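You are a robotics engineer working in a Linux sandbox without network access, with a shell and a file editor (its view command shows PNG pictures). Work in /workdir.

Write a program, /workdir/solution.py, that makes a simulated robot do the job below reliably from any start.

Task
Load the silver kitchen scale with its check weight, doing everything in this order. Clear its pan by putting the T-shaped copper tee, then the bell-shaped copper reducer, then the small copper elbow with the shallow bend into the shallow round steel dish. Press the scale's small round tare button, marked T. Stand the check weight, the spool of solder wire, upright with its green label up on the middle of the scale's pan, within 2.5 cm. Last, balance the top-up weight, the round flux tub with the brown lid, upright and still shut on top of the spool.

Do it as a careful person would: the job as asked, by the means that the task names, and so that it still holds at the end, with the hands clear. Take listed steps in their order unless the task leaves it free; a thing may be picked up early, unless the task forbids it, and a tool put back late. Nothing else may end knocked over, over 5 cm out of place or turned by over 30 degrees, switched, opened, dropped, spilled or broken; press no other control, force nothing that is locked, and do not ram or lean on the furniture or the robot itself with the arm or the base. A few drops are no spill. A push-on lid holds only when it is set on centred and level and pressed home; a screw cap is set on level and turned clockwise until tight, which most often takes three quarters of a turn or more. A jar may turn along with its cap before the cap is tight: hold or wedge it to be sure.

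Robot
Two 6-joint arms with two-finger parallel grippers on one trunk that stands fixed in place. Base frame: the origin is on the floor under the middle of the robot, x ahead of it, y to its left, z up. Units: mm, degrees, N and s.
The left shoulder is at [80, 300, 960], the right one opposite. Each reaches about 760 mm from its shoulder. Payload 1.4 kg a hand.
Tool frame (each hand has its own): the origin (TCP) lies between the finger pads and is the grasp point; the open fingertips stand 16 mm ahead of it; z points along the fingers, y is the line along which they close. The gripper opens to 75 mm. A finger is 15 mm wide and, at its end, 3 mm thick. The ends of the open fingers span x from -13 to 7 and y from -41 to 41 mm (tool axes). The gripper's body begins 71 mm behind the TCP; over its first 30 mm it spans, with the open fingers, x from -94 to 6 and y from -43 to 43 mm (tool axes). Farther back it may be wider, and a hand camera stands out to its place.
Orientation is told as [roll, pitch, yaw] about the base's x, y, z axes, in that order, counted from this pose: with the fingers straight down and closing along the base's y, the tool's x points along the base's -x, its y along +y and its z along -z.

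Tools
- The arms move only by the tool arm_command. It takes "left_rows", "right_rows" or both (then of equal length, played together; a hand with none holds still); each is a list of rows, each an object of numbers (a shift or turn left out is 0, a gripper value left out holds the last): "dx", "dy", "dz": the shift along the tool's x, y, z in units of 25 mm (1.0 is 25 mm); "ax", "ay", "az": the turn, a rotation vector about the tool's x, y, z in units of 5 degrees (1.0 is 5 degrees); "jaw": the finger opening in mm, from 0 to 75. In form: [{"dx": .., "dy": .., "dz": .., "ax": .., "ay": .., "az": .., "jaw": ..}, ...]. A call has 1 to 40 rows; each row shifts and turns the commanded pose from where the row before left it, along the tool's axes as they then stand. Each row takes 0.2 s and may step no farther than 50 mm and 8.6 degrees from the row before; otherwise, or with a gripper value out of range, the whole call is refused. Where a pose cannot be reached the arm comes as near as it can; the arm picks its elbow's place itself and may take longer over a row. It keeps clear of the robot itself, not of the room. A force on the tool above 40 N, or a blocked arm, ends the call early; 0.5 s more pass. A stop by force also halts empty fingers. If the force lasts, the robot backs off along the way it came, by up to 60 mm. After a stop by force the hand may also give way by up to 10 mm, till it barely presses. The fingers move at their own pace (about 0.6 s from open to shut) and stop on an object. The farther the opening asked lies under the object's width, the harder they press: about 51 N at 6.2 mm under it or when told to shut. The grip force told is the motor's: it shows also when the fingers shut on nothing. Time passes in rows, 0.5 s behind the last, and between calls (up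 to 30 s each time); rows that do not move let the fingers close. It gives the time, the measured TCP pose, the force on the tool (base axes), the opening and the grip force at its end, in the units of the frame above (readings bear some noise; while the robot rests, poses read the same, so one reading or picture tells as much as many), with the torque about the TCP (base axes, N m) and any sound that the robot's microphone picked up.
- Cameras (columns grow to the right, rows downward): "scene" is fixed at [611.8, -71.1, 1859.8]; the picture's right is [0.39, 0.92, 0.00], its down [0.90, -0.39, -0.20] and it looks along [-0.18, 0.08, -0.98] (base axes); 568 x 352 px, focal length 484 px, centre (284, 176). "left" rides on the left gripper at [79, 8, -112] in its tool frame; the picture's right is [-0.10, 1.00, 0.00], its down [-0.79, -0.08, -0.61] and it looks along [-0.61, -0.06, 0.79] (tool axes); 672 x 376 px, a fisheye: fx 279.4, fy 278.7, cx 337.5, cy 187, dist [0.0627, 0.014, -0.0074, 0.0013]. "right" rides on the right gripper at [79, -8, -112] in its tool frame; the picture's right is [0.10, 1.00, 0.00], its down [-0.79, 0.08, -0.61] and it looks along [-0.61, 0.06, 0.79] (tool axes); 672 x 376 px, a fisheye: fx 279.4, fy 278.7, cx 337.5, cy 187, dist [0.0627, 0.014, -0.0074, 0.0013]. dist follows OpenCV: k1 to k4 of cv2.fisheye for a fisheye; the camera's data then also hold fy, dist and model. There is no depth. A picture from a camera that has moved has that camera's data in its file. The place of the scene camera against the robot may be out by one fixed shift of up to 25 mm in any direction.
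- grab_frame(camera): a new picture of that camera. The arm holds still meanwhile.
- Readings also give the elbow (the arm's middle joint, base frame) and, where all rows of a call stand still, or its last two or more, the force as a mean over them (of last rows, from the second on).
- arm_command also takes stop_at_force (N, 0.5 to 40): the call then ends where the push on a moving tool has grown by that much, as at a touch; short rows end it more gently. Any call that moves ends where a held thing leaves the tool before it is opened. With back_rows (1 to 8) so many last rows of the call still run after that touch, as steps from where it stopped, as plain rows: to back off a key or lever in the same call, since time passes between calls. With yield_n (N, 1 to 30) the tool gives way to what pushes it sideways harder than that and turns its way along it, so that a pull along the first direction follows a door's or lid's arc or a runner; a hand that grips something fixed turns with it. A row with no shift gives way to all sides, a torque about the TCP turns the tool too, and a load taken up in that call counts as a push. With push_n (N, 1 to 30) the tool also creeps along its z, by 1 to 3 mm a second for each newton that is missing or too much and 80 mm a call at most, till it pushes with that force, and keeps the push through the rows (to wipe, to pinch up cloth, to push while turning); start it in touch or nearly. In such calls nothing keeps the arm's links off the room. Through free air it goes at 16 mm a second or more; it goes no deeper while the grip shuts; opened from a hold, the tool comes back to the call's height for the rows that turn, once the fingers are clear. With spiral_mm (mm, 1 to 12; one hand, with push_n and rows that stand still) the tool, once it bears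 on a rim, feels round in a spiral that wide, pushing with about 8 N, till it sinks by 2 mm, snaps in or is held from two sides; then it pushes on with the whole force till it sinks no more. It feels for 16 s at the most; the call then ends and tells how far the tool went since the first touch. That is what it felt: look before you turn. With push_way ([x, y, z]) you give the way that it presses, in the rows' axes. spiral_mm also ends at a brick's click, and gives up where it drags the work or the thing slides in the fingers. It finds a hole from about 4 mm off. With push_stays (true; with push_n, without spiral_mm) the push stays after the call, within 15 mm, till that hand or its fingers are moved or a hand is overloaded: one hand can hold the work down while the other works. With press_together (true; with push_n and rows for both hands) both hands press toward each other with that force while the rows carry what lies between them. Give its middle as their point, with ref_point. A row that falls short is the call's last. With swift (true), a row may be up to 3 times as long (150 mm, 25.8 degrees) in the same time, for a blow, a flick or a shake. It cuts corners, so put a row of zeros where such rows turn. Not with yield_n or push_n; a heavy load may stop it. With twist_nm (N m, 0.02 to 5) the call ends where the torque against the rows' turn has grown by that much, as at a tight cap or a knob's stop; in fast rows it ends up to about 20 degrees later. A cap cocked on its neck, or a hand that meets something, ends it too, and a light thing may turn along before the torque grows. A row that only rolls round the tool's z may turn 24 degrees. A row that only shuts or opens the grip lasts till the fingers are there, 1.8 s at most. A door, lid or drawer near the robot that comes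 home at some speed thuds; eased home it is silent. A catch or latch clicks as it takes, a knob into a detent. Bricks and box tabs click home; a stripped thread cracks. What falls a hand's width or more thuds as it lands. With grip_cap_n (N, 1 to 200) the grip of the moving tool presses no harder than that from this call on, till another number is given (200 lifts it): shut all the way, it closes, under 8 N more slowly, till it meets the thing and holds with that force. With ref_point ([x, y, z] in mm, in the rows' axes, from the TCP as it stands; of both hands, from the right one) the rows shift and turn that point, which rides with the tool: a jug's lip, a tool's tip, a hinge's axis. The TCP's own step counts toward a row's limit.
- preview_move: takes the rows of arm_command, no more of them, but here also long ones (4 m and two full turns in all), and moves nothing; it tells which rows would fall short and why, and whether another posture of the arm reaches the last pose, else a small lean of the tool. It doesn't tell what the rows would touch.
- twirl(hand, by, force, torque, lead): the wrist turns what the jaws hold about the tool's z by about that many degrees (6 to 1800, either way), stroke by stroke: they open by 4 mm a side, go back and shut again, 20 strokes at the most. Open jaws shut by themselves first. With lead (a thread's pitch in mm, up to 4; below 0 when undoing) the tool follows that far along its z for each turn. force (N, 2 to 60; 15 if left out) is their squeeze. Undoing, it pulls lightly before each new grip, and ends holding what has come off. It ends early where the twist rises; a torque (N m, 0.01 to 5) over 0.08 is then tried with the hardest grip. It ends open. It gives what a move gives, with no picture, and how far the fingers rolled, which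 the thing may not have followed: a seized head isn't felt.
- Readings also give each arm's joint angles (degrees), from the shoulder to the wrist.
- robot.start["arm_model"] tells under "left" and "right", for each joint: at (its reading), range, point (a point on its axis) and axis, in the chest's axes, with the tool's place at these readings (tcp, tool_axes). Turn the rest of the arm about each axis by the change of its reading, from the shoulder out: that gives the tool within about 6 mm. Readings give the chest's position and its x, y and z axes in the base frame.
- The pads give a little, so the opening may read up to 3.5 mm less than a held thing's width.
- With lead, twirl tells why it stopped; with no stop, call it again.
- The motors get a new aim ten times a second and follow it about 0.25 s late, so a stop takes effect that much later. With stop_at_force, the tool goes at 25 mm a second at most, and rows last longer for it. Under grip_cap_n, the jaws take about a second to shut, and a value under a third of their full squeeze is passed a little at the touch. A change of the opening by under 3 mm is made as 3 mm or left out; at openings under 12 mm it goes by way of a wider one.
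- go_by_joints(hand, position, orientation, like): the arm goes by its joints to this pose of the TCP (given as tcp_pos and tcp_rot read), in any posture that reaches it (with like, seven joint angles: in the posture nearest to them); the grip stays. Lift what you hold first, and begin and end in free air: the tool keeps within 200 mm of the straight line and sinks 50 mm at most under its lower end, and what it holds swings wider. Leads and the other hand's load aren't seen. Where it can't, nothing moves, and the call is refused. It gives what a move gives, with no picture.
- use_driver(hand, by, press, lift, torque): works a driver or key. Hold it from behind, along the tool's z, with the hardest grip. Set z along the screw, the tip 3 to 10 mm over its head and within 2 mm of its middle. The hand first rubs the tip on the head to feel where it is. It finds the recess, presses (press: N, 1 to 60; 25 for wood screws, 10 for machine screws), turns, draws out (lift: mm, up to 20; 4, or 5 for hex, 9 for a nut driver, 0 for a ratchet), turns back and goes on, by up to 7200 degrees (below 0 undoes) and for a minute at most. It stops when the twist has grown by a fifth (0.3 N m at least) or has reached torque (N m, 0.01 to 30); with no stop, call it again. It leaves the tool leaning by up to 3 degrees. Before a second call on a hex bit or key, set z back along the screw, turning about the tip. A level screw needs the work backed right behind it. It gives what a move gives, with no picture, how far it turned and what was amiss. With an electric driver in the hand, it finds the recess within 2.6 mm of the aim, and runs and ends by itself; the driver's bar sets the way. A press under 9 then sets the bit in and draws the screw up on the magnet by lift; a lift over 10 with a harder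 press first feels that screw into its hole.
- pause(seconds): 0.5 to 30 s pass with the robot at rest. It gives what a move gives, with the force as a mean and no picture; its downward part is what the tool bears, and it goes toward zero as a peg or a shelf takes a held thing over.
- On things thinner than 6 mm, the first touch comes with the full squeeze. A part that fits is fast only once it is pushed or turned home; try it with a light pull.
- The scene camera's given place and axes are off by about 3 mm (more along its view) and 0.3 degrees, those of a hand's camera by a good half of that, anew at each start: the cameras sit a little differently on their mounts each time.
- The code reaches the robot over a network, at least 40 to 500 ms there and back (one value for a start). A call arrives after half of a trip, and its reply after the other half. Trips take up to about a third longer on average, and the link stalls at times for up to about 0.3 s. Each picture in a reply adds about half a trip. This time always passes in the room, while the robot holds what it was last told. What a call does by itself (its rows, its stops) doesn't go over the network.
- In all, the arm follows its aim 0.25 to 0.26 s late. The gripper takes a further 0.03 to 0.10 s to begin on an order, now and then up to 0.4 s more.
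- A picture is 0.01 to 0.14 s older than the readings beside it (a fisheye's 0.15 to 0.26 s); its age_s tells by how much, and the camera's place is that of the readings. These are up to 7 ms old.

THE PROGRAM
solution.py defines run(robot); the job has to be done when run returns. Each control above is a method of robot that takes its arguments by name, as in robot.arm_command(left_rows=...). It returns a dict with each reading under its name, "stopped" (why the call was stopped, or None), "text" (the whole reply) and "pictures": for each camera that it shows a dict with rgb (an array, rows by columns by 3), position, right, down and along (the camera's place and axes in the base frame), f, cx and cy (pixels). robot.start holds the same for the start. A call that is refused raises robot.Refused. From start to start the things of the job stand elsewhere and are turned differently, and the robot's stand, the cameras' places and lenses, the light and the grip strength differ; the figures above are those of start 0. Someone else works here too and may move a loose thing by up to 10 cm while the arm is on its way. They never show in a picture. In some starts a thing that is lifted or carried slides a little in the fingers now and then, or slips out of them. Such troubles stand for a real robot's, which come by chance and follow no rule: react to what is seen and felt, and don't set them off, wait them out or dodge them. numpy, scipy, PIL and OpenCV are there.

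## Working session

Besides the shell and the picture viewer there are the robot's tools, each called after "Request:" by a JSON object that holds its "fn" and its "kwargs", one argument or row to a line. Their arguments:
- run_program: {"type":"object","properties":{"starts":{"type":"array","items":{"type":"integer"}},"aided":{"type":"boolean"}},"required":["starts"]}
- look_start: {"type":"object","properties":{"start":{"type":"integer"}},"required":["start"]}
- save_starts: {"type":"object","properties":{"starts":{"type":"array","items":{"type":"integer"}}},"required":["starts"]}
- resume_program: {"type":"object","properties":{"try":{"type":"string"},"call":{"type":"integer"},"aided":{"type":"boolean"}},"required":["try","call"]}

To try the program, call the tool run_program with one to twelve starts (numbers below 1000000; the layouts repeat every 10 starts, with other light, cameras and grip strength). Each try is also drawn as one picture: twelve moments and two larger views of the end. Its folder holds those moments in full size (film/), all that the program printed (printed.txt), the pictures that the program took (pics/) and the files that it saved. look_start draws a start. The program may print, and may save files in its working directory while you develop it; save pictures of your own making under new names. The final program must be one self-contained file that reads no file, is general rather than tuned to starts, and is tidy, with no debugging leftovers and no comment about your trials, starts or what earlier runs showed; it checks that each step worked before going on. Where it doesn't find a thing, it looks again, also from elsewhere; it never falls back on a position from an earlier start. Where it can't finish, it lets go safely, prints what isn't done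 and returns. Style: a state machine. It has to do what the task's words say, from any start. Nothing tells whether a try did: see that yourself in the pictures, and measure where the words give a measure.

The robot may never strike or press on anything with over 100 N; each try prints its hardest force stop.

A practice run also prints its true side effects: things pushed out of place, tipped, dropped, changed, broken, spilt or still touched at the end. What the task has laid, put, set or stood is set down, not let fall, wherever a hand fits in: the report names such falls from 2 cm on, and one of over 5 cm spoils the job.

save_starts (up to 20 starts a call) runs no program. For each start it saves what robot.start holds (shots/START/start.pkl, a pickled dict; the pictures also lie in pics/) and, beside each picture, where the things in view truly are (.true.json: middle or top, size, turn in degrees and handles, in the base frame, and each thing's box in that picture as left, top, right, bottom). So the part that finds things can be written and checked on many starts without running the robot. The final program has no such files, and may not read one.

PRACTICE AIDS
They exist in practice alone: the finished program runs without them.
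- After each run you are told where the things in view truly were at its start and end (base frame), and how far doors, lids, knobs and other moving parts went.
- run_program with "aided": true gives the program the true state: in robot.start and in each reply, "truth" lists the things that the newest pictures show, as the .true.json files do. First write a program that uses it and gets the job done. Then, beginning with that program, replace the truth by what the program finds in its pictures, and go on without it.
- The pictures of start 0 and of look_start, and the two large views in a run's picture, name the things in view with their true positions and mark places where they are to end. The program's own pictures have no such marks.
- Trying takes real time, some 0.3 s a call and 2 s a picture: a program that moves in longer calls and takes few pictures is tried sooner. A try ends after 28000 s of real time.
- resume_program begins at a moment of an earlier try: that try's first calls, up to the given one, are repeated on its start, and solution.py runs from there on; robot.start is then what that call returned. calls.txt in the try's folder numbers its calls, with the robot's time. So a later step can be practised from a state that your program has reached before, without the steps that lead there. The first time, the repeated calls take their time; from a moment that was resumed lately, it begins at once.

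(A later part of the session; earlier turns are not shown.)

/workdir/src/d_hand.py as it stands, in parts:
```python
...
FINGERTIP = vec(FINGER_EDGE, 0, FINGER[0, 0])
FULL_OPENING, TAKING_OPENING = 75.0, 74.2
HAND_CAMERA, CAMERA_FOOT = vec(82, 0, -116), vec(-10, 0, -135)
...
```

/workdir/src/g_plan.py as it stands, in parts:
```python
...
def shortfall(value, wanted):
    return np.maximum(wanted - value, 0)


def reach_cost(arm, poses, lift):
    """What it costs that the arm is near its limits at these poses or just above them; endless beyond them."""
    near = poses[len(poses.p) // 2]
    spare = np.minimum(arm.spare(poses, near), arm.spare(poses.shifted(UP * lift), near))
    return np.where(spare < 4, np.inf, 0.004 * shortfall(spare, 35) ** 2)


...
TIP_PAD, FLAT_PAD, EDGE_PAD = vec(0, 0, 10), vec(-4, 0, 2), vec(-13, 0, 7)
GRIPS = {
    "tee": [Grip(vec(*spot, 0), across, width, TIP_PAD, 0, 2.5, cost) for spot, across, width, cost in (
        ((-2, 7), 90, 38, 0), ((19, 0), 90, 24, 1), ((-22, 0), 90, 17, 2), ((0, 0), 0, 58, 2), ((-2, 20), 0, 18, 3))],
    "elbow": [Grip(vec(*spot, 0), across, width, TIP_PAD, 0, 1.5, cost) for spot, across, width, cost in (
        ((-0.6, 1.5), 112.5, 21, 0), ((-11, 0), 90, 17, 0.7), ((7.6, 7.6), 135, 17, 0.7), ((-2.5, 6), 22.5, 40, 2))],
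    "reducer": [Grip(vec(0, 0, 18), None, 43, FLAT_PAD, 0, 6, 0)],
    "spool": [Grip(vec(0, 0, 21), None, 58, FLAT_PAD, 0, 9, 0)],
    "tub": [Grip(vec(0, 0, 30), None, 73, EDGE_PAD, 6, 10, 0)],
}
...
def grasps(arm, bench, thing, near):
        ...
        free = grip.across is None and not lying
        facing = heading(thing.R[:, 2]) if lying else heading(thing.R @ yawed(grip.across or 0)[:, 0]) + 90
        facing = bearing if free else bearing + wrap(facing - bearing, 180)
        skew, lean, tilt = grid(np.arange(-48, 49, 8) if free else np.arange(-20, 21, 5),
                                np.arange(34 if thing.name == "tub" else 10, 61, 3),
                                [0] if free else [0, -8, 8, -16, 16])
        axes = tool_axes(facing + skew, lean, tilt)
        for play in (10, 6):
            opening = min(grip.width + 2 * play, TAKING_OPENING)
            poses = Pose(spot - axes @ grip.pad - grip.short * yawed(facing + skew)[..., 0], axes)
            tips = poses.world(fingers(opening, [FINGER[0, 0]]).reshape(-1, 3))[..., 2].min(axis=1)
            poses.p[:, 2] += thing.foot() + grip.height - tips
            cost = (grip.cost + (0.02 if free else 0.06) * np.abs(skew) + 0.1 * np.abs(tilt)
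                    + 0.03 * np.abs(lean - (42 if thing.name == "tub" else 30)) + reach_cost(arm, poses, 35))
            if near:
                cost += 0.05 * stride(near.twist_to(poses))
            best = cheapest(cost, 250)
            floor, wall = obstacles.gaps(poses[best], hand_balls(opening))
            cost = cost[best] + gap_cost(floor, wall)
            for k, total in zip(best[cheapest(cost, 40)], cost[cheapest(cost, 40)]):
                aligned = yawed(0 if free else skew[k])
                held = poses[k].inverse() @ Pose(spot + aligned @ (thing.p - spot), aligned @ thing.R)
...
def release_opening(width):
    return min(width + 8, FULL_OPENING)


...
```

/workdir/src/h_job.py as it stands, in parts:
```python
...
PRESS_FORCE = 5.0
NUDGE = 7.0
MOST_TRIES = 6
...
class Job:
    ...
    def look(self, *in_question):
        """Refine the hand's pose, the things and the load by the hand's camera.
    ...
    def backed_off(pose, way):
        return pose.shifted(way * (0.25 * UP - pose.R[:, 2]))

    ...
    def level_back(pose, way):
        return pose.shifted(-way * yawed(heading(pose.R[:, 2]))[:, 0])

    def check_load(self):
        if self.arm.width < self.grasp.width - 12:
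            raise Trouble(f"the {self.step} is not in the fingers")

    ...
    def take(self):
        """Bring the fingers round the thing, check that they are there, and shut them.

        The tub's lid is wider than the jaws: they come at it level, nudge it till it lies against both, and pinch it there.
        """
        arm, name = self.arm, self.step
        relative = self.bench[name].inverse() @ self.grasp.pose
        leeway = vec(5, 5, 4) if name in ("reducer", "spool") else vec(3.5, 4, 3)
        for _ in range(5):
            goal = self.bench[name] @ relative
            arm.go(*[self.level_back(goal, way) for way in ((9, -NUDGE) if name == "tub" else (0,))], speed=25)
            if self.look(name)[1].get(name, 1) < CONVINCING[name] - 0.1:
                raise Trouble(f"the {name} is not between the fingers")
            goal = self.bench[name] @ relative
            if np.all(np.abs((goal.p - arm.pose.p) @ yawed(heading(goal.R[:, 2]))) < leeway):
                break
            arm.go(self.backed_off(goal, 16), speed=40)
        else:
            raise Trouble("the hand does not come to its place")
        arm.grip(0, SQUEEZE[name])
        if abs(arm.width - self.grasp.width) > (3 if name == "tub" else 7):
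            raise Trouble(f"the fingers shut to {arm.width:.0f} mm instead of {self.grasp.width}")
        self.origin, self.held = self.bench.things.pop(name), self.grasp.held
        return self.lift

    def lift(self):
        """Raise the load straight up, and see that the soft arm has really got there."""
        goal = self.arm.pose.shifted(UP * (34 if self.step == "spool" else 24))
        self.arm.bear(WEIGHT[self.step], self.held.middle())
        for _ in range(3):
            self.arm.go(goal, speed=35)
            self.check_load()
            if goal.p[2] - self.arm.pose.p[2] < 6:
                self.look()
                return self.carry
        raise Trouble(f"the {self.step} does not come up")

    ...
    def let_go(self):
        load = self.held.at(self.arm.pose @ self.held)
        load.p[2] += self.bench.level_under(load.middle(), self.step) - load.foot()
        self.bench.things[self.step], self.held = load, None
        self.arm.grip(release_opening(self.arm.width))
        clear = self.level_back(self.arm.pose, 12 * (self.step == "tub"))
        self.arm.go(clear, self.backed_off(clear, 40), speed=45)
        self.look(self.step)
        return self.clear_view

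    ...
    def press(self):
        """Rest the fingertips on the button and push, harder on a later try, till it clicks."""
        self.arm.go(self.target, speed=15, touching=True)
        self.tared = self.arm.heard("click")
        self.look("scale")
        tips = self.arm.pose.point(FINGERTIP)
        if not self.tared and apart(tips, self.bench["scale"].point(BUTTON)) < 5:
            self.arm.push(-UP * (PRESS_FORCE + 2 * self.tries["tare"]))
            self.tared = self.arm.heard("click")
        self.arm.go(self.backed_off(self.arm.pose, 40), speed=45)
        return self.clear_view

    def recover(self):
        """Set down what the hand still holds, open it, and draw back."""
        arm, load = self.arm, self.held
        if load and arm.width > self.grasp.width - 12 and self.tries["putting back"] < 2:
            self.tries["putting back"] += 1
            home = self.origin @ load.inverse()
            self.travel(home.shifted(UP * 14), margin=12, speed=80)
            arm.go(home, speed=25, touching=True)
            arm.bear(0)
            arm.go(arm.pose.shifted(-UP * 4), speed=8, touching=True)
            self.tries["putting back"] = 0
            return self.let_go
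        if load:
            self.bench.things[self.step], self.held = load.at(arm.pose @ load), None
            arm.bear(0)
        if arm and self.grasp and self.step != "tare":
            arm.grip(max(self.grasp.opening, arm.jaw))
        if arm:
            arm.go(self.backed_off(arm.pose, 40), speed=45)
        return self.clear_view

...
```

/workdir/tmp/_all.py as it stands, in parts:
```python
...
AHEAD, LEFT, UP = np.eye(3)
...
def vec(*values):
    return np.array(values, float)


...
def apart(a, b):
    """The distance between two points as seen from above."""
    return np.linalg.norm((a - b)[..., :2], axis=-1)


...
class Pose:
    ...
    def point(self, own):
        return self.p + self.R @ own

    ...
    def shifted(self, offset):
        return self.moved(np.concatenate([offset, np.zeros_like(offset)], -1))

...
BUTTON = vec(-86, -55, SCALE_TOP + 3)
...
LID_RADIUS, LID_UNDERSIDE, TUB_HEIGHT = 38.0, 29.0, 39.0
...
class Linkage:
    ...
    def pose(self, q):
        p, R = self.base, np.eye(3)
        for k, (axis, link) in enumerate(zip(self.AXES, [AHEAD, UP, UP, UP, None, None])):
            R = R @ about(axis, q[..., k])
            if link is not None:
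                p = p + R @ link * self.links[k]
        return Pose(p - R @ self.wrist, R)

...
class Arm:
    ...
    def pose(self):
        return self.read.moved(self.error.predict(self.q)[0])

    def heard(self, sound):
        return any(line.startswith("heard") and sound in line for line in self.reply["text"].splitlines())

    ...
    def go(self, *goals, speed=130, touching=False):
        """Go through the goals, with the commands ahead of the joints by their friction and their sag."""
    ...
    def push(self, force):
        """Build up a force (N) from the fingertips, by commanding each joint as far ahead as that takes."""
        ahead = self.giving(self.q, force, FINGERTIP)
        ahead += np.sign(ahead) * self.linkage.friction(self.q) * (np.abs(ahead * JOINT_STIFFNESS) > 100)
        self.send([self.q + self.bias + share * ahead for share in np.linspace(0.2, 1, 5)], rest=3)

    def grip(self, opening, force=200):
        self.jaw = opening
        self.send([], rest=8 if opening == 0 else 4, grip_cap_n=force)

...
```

```bash
cd /workdir; python3 - <<'E'
p='src/h_job.py'; s=open(p).read()
def rep(a,b):
    global s
    assert s.count(a)==1,(s.count(a),a); s=s.replace(a,b)
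rep('NUDGE = 7.0','NUDGE = 5.0')
rep('''    def check_load(self):''','''    def slide_off_lid(self):
        """The open fingers may cling to the tub's lid: draw them back and down, which presses it onto its support."""
        for back, down in ((17, 13), (12, 20), (12, 20)):
            if np.linalg.norm(self.arm.pose.p - self.bench["tub"].point(GRIPS["tub"][0].spot)) < 27:
                self.arm.go(self.level_back(self.arm.pose, back).shifted(-UP * down), speed=20, touching=True)
                self.look("tub")

    def withdraw(self, way):
        if self.step == "tub" and self.arm.width > LID_RADIUS * 1.9:
            self.slide_off_lid()
        self.arm.go(self.backed_off(self.arm.pose, way), speed=45)

    def check_load(self):''')
rep('''leeway = vec(5, 5, 4) if name in ("reducer", "spool") else vec(3.5, 4, 3)''','''leeway = vec(3.5, 4, 3) if name in ("tee", "elbow") else vec(5, 5, 4)''')
rep('''((9, -NUDGE) if name == "tub" else (0,))]''','''((12, -NUDGE) if name == "tub" else (0,))]''')
rep('''            arm.go(self.backed_off(goal, 16), speed=40)
        else:''','''            self.withdraw(16)
        else:''')
rep('''(3 if name == "tub" else 7)''','''(2 if name == "tub" else 7)''')
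rep('''        """Raise the load straight up, and see that the soft arm has really got there."""''','''        """Raise the load straight up, and see that the soft arm has really got there.

        The move ends a little downward, as an arm that sags behind an upward move counts as blocked.
        """''')
rep('''            self.arm.go(goal, speed=35)
            self.check_load()''','''            self.arm.go(goal.shifted(UP * 10), goal, speed=35)
            self.check_load()''')
rep('''        clear = self.level_back(self.arm.pose, 12 * (self.step == "tub"))
        self.arm.go(clear, self.backed_off(clear, 40), speed=45)
''','''        self.withdraw(40)
''')
rep('''        if not self.tared and apart(tips, self.bench["scale"].point(BUTTON)) < 5:
            self.arm.push(-UP * (PRESS_FORCE + 2 * self.tries["tare"]))
            self.tared = self.arm.heard("click")
        self.arm.go(self.backed_off(self.arm.pose, 40), speed=45)
''','''        if apart(tips, self.bench["scale"].point(BUTTON)) < 5:
            self.arm.push(-UP * (PRESS_FORCE + 2 * self.tries["tare"]))
            self.tared |= self.arm.heard("click")
        self.withdraw(40)
''')
rep('''        if arm and self.grasp and self.step != "tare":
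            arm.grip(max(self.grasp.opening, arm.jaw))
        if arm:
            arm.go(self.backed_off(arm.pose, 40), speed=45)
''','''        if arm and self.grasp and self.step != "tare" and arm.width > 5:
            arm.grip(max(self.grasp.opening, arm.jaw))
        if arm:
            self.withdraw(40)
''')
open(p,'w').write(s)
p='src/g_plan.py'; s=open(p).read()
rep('None, 73, EDGE_PAD, 6, 10, 0','None, 74, EDGE_PAD, 3, 10, 0')
rep('TAKING_OPENING','FULL_OPENING')
rep('''                    + 0.03 * np.abs(lean - (42 if thing.name == "tub" else 30)) + reach_cost(arm, poses, 35))''',
'''                    + 0.03 * np.abs(lean - (42 if thing.name == "tub" else 30)) + 0.015 * shortfall(43, lean) ** 2
                    + 0.02 * shortfall(560, apart(spot, arm.linkage.base)) + reach_cost(arm, poses, 45))''')
open(p,'w').write(s)
p='src/d_hand.py'; s=open(p).read()
rep('FULL_OPENING, TAKING_OPENING = 75.0, 74.2','FULL_OPENING = 75.0')
open(p,'w').write(s)
E
cd tmp; python3 plan_test.py 0,1,2,3,4,5,6,7,8,9 | cut -c1-150
```

```text
0 
   tee     c 1.4 w38 o58 l az  23 ln 46 tl  0 sp 40 gap 10 | c 3.0 l az  -0 ln 46 tl  0 sp 44 gap  5 at[ 6 24] route top 967 gap 12 sp 36 t8.8 0.4
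   reducer c 5.4 w43 o63 l az   0 ln 52 tl  0 sp 28 gap 10 | c 2.6 l az -16 ln 52 tl  0 sp 49 gap  5 at[  6 -30] route top 966 gap 10 sp 23 t3.2 0.3
   elbow   c 1.0 w21 o41 l az  48 ln 38 tl -8 sp 45 gap  8 | c 0.5 l az   0 ln 38 tl -8 sp 44 gap  5 at[-36   0] route top 973 gap 12 sp 37 t5.6 0.4
   tare r az  -0 ln 27 tl  0 sp 42
   spool   c 0.6 w58 o75 r az  -8 ln 43 tl  0 sp 63 gap  9 | c 0.4 r az   0 ln 43 tl  0 sp 29 gap 40 at[18  0] route top 947 gap 10 sp 25 t0.2 0.4
   tub     c 0.0 w74 o75 l az   0 ln 43 tl  0 sp 50 gap 40 | c 0.0 l az  -0 ln 43 tl  0 sp 36 gap 40 at[0 0] route top 995 gap 11 sp 32 t0.1 0.3
1 
   tee     c 0.1 w38 o58 l az  20 ln 34 tl  0 sp 46 gap 10 | c 2.4 l az  -0 ln 34 tl  0 sp 48 gap  7 at[ 0 24] route top 968 gap 16 sp 41 t10.3 0.4
   reducer c 0.2 w43 o63 l az   0 ln 37 tl  0 sp 61 gap 10 | c 2.0 l az -32 ln 37 tl  0 sp 39 gap  6 at[ 12 -30] route top 974 gap 11 sp 30 t12.5 0.3
   elbow   c 0.2 w21 o41 l az  45 ln 34 tl  0 sp 42 gap  8 | c 0.7 l az  16 ln 34 tl  0 sp 54 gap  6 at[-30 -12] route top 970 gap 10 sp 38 t2.0 0.2
   tare l az   0 ln 24 tl  0 sp 41
   spool   c 0.7 w58 o75 r az -16 ln 43 tl  0 sp 72 gap  9 | c 0.0 r az   0 ln 43 tl  0 sp 36 gap 40 at[18  0] route top 950 gap 11 sp 33 t0.2 0.4
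   tub     c 0.0 w74 o75 l az  -0 ln 43 tl  0 sp 38 gap 40 | c 0.0 l az   0 ln 43 tl  0 sp 60 gap 40 at[0 0] route top 995 gap 11 sp 41 t0.1 0.4
3 
   tee     c 0.8 w38 o58 l az  21 ln 46 tl  0 sp 67 gap  6 | c 2.7 l az  -0 ln 46 tl  0 sp 42 gap  6 at[ 6 24] route top 967 gap 11 sp 35 t10.4 0.3
   reducer c 0.4 w43 o63 l az   0 ln 43 tl  0 sp 70 gap 10 | c 3.3 l az  -8 ln 43 tl  0 sp 33 gap  4 at[  6 -30] route top 974 gap 11 sp 24 t6.5 0.3
   elbow   c 0.1 w21 o41 l az  45 ln 34 tl  0 sp 42 gap  8 | c 0.7 l az   0 ln 34 tl  0 sp 37 gap  5 at[-36   0] route top 970 gap 12 sp 28 t2.2 0.2
   tare l az   0 ln 24 tl  0 sp 41
   spool   c 1.5 w58 o75 l az   0 ln 46 tl  0 sp 43 gap  9 | c 0.0 l az  -0 ln 46 tl  0 sp 70 gap 40 at[18  0] route top 950 gap 11 sp 39 t0.1 0.3
   tub     c 0.0 w74 o75 l az   0 ln 43 tl  0 sp 38 gap 40 | c 0.0 l az   0 ln 43 tl  0 sp 60 gap 40 at[0 0] route top 995 gap 11 sp 41 t0.1 0.3
2 
   tee     c 0.3 w38 o58 l az  25 ln 37 tl  0 sp 42 gap 10 | c 2.4 l az  -0 ln 37 tl  0 sp 61 gap  6 at[ 6 24] route top 968 gap 15 sp 37 t9.0 0.4
   reducer c 0.0 w43 o63 l az   0 ln 31 tl  0 sp 47 gap 10 | c 1.5 l az -32 ln 31 tl  0 sp 40 gap  7 at[ 12 -30] route top 974 gap 11 sp 32 t14.5 0.4
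   elbow   c 0.3 w21 o41 l az  51 ln 40 tl  0 sp 43 gap  8 | c 0.3 l az   8 ln 40 tl  0 sp 69 gap  6 at[-30  -6] route top 968 gap 10 sp 38 t2.6 0.2
   tare r az  -0 ln 24 tl  0 sp 42
   spool   c 0.4 w58 o75 r az  -8 ln 37 tl  0 sp 62 gap  8 | c 0.0 r az  -0 ln 37 tl  0 sp 37 gap 40 at[18  0] route top 948 gap 10 sp 33 t0.1 0.3
   tub     c 0.0 w74 o75 l az   0 ln 43 tl  0 sp 40 gap 40 | c 0.0 l az   0 ln 43 tl  0 sp 54 gap 40 at[0 0] route top 995 gap 11 sp 43 t0.1 0.3
5 
   tee     c 0.4 w38 o58 l az  25 ln 43 tl  0 sp 53 gap 10 | c 2.6 l az  -0 ln 43 tl  0 sp 44 gap  6 at[ 6 24] route top 967 gap 12 sp 37 t10.3 0.3
   reducer c 0.9 w43 o63 l az   0 ln 46 tl  0 sp 53 gap 10 | c 2.1 l az -24 ln 46 tl  0 sp 37 gap  5 at[ 12 -30] route top 973 gap 11 sp 29 t16.0 0.3
   elbow   c 0.3 w21 o41 l az  51 ln 40 tl  0 sp 43 gap  8 | c 0.4 l az   0 ln 40 tl  0 sp 53 gap  5 at[-30  -6] route top 969 gap 10 sp 38 t2.1 0.2
   tare r az   0 ln 24 tl  0 sp 42
   spool   c 0.4 w58 o75 r az  -8 ln 37 tl  0 sp 65 gap  7 | c 0.0 r az   0 ln 37 tl  0 sp 37 gap 40 at[18  0] route top 950 gap 11 sp 33 t0.1 0.3
   tub     c 0.0 w74 o75 l az   0 ln 43 tl  0 sp 40 gap 40 | c 0.0 l az  -0 ln 43 tl  0 sp 54 gap 40 at[0 0] route top 995 gap 11 sp 43 t0.1 0.3
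4 
   tee     c 0.3 w38 o58 l az  25 ln 37 tl  0 sp 42 gap  9 | c 2.5 l az  -0 ln 37 tl  0 sp 60 gap  6 at[ 6 24] route top 968 gap 12 sp 38 t10.5 0.3
   reducer c 0.1 w43 o63 l az   0 ln 34 tl  0 sp 46 gap 10 | c 1.6 l az -32 ln 34 tl  0 sp 43 gap  7 at[ 12 -30] route top 974 gap 12 sp 34 t15.6 0.5
   elbow   c 0.3 w21 o41 l az  51 ln 40 tl  0 sp 43 gap  8 | c 0.4 l az   8 ln 40 tl  0 sp 68 gap  6 at[-30  -6] route top 969 gap 11 sp 38 t2.3 0.2
   tare r az   0 ln 24 tl  0 sp 42
   spool   c 0.5 w58 o75 r az -16 ln 37 tl  0 sp 64 gap  9 | c 0.0 r az  -0 ln 37 tl  0 sp 37 gap 40 at[18  0] route top 951 gap 12 sp 33 t0.2 0.3
   tub     c 0.0 w74 o75 l az   0 ln 43 tl  0 sp 40 gap 40 | c 0.0 l az   0 ln 43 tl  0 sp 54 gap 40 at[0 0] route top 995 gap 11 sp 43 t0.1 0.3
6 
   tee     c 2.9 w38 o58 l az  23 ln 49 tl  0 sp 36 gap 10 | c 3.3 l az  24 ln 49 tl  0 sp 33 gap  6 at[ 6 24] route top 967 gap 13 sp 24 t10.1 0.5
   reducer c 1.5 w43 o63 l az   8 ln 49 tl  0 sp 58 gap 10 | c 2.7 l az  -8 ln 49 tl  0 sp 32 gap  5 at[  6 -30] route top 966 gap 11 sp 24 t9.7 0.4
   elbow   c 1.4 w21 o41 l az  53 ln 44 tl -8 sp 39 gap  9 | c 0.5 l az   0 ln 44 tl -8 sp 46 gap  5 at[-36   0] route top 973 gap 13 sp 34 t3.4 0.3
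   tare r az  -0 ln 27 tl  0 sp 46
   spool   c 0.2 w58 o75 r az   0 ln 37 tl  0 sp 66 gap  8 | c 0.6 r az   0 ln 37 tl  0 sp 27 gap 40 at[18  0] route top 948 gap 11 sp 23 t0.2 0.5
   tub     c 0.0 w74 o75 l az   0 ln 43 tl  0 sp 53 gap 40 | c 1.7 l az  -0 ln 43 tl  0 sp 21 gap 40 at[0 0] route top 995 gap 11 sp 15 t0.3 0.4
7 
   tee     c 0.2 w38 o58 l az  33 ln 37 tl  0 sp 47 gap 10 | c 2.4 l az  -0 ln 37 tl  0 sp 48 gap  6 at[ 6 24] route top 968 gap 11 sp 41 t14.8 0.4
   reducer c 0.2 w43 o63 l az   0 ln 37 tl  0 sp 56 gap 10 | c 1.9 l az -24 ln 37 tl  0 sp 37 gap  6 at[  6 -30] route top 967 gap 10 sp 29 t12.0 0.4
   elbow   c 0.5 w21 o41 l az  59 ln 43 tl  0 sp 39 gap  8 | c 1.0 l az   0 ln 33 tl -0 sp 52 gap  6 at[-36  -6] route top 971 gap 10 sp 34 t3.3 0.2
   tare r az  -0 ln 21 tl  0 sp 43
   spool   c 0.0 w58 o75 r az  -0 ln 31 tl  0 sp 58 gap  8 | c 0.0 r az   0 ln 31 tl  0 sp 48 gap 40 at[18  0] route top 948 gap 10 sp 45 t0.1 0.4
   tub     c 0.0 w74 o75 l az  -0 ln 43 tl  0 sp 34 gap 40 | c 0.0 l az   0 ln 43 tl  0 sp 59 gap 40 at[0 0] route top 995 gap 11 sp 38 t0.2 0.3
9 
   tee     c 0.3 w38 o58 l az  25 ln 37 tl  0 sp 42 gap 10 | c 2.5 l az  -0 ln 37 tl  0 sp 60 gap  6 at[ 6 24] route top 968 gap 12 sp 38 t8.1 0.4
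   reducer c 0.0 w43 o63 l az   0 ln 31 tl  0 sp 45 gap 10 | c 1.8 l az -32 ln 31 tl  0 sp 38 gap  6 at[ 12 -30] route top 968 gap 10 sp 29 t14.0 0.5
   elbow   c 0.3 w21 o41 l az  51 ln 40 tl  0 sp 43 gap  8 | c 0.4 l az   0 ln 40 tl  0 sp 69 gap  5 at[-30  -6] route top 969 gap 10 sp 38 t2.2 0.2
   tare r az   0 ln 24 tl  0 sp 42
   spool   c 0.3 w58 o75 r az   0 ln 37 tl  0 sp 60 gap  6 | c 0.0 r az   0 ln 37 tl  0 sp 37 gap 40 at[18  0] route top 948 gap 11 sp 33 t0.1 0.4
   tub     c 0.0 w74 o75 l az   0 ln 43 tl  0 sp 40 gap 40 | c 0.0 l az   0 ln 43 tl  0 sp 54 gap 40 at[0 0] route top 995 gap 11 sp 43 t0.2 0.3
8 
   tee     c 1.1 w38 o58 l az  25 ln 46 tl  0 sp 49 gap  9 | c 2.7 l az   8 ln 46 tl  0 sp 38 gap  6 at[ 6 24] route top 967 gap 11 sp 30 t8.6 0.4
   reducer c 0.4 w43 o63 l az   0 ln 43 tl  0 sp 56 gap 10 | c 3.4 l az  -0 ln 43 tl  0 sp 32 gap  5 at[ -6 -24] route top 966 gap 11 sp 23 t9.7 0.5
   elbow   c 0.8 w21 o41 l az  51 ln 40 tl  0 sp 39 gap  7 | c 3.0 l az   0 ln 40 tl  0 sp 46 gap  3 at[-36  12] route top 969 gap 11 sp 35 t13.3 0.2
   tare r az   0 ln 21 tl  0 sp 40
   spool   c 0.1 w58 o75 r az   0 ln 28 tl  0 sp 48 gap  7 | c 0.5 r az  -0 ln 28 tl  0 sp 28 gap 40 at[18  0] route top 951 gap 11 sp 24 t0.1 0.3
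   tub     c 0.0 w74 o75 l az   0 ln 43 tl  0 sp 43 gap 40 | c 0.0 l az   0 ln 43 tl  0 sp 44 gap 40 at[0 0] route top 995 gap 11 sp 40 t0.1 0.2
```

```bash
cd /workdir && cat build.sh && wc -l src/*
```

```text
#!/bin/bash
# usage: build.sh [experiment tail]  (dev build with logging)
cd /workdir; cat src/[a-z]_*.py "$@" tmp/logwrap.py > solution.py; python3 -m py_compile solution.py
  148 src/a_geom.py
  155 src/b_things.py
  120 src/c_fit.py
   70 src/d_hand.py
  170 src/e_scene.py
  249 src/f_arm.py
  205 src/g_plan.py
  330 src/h_job.py
 1447 total
```

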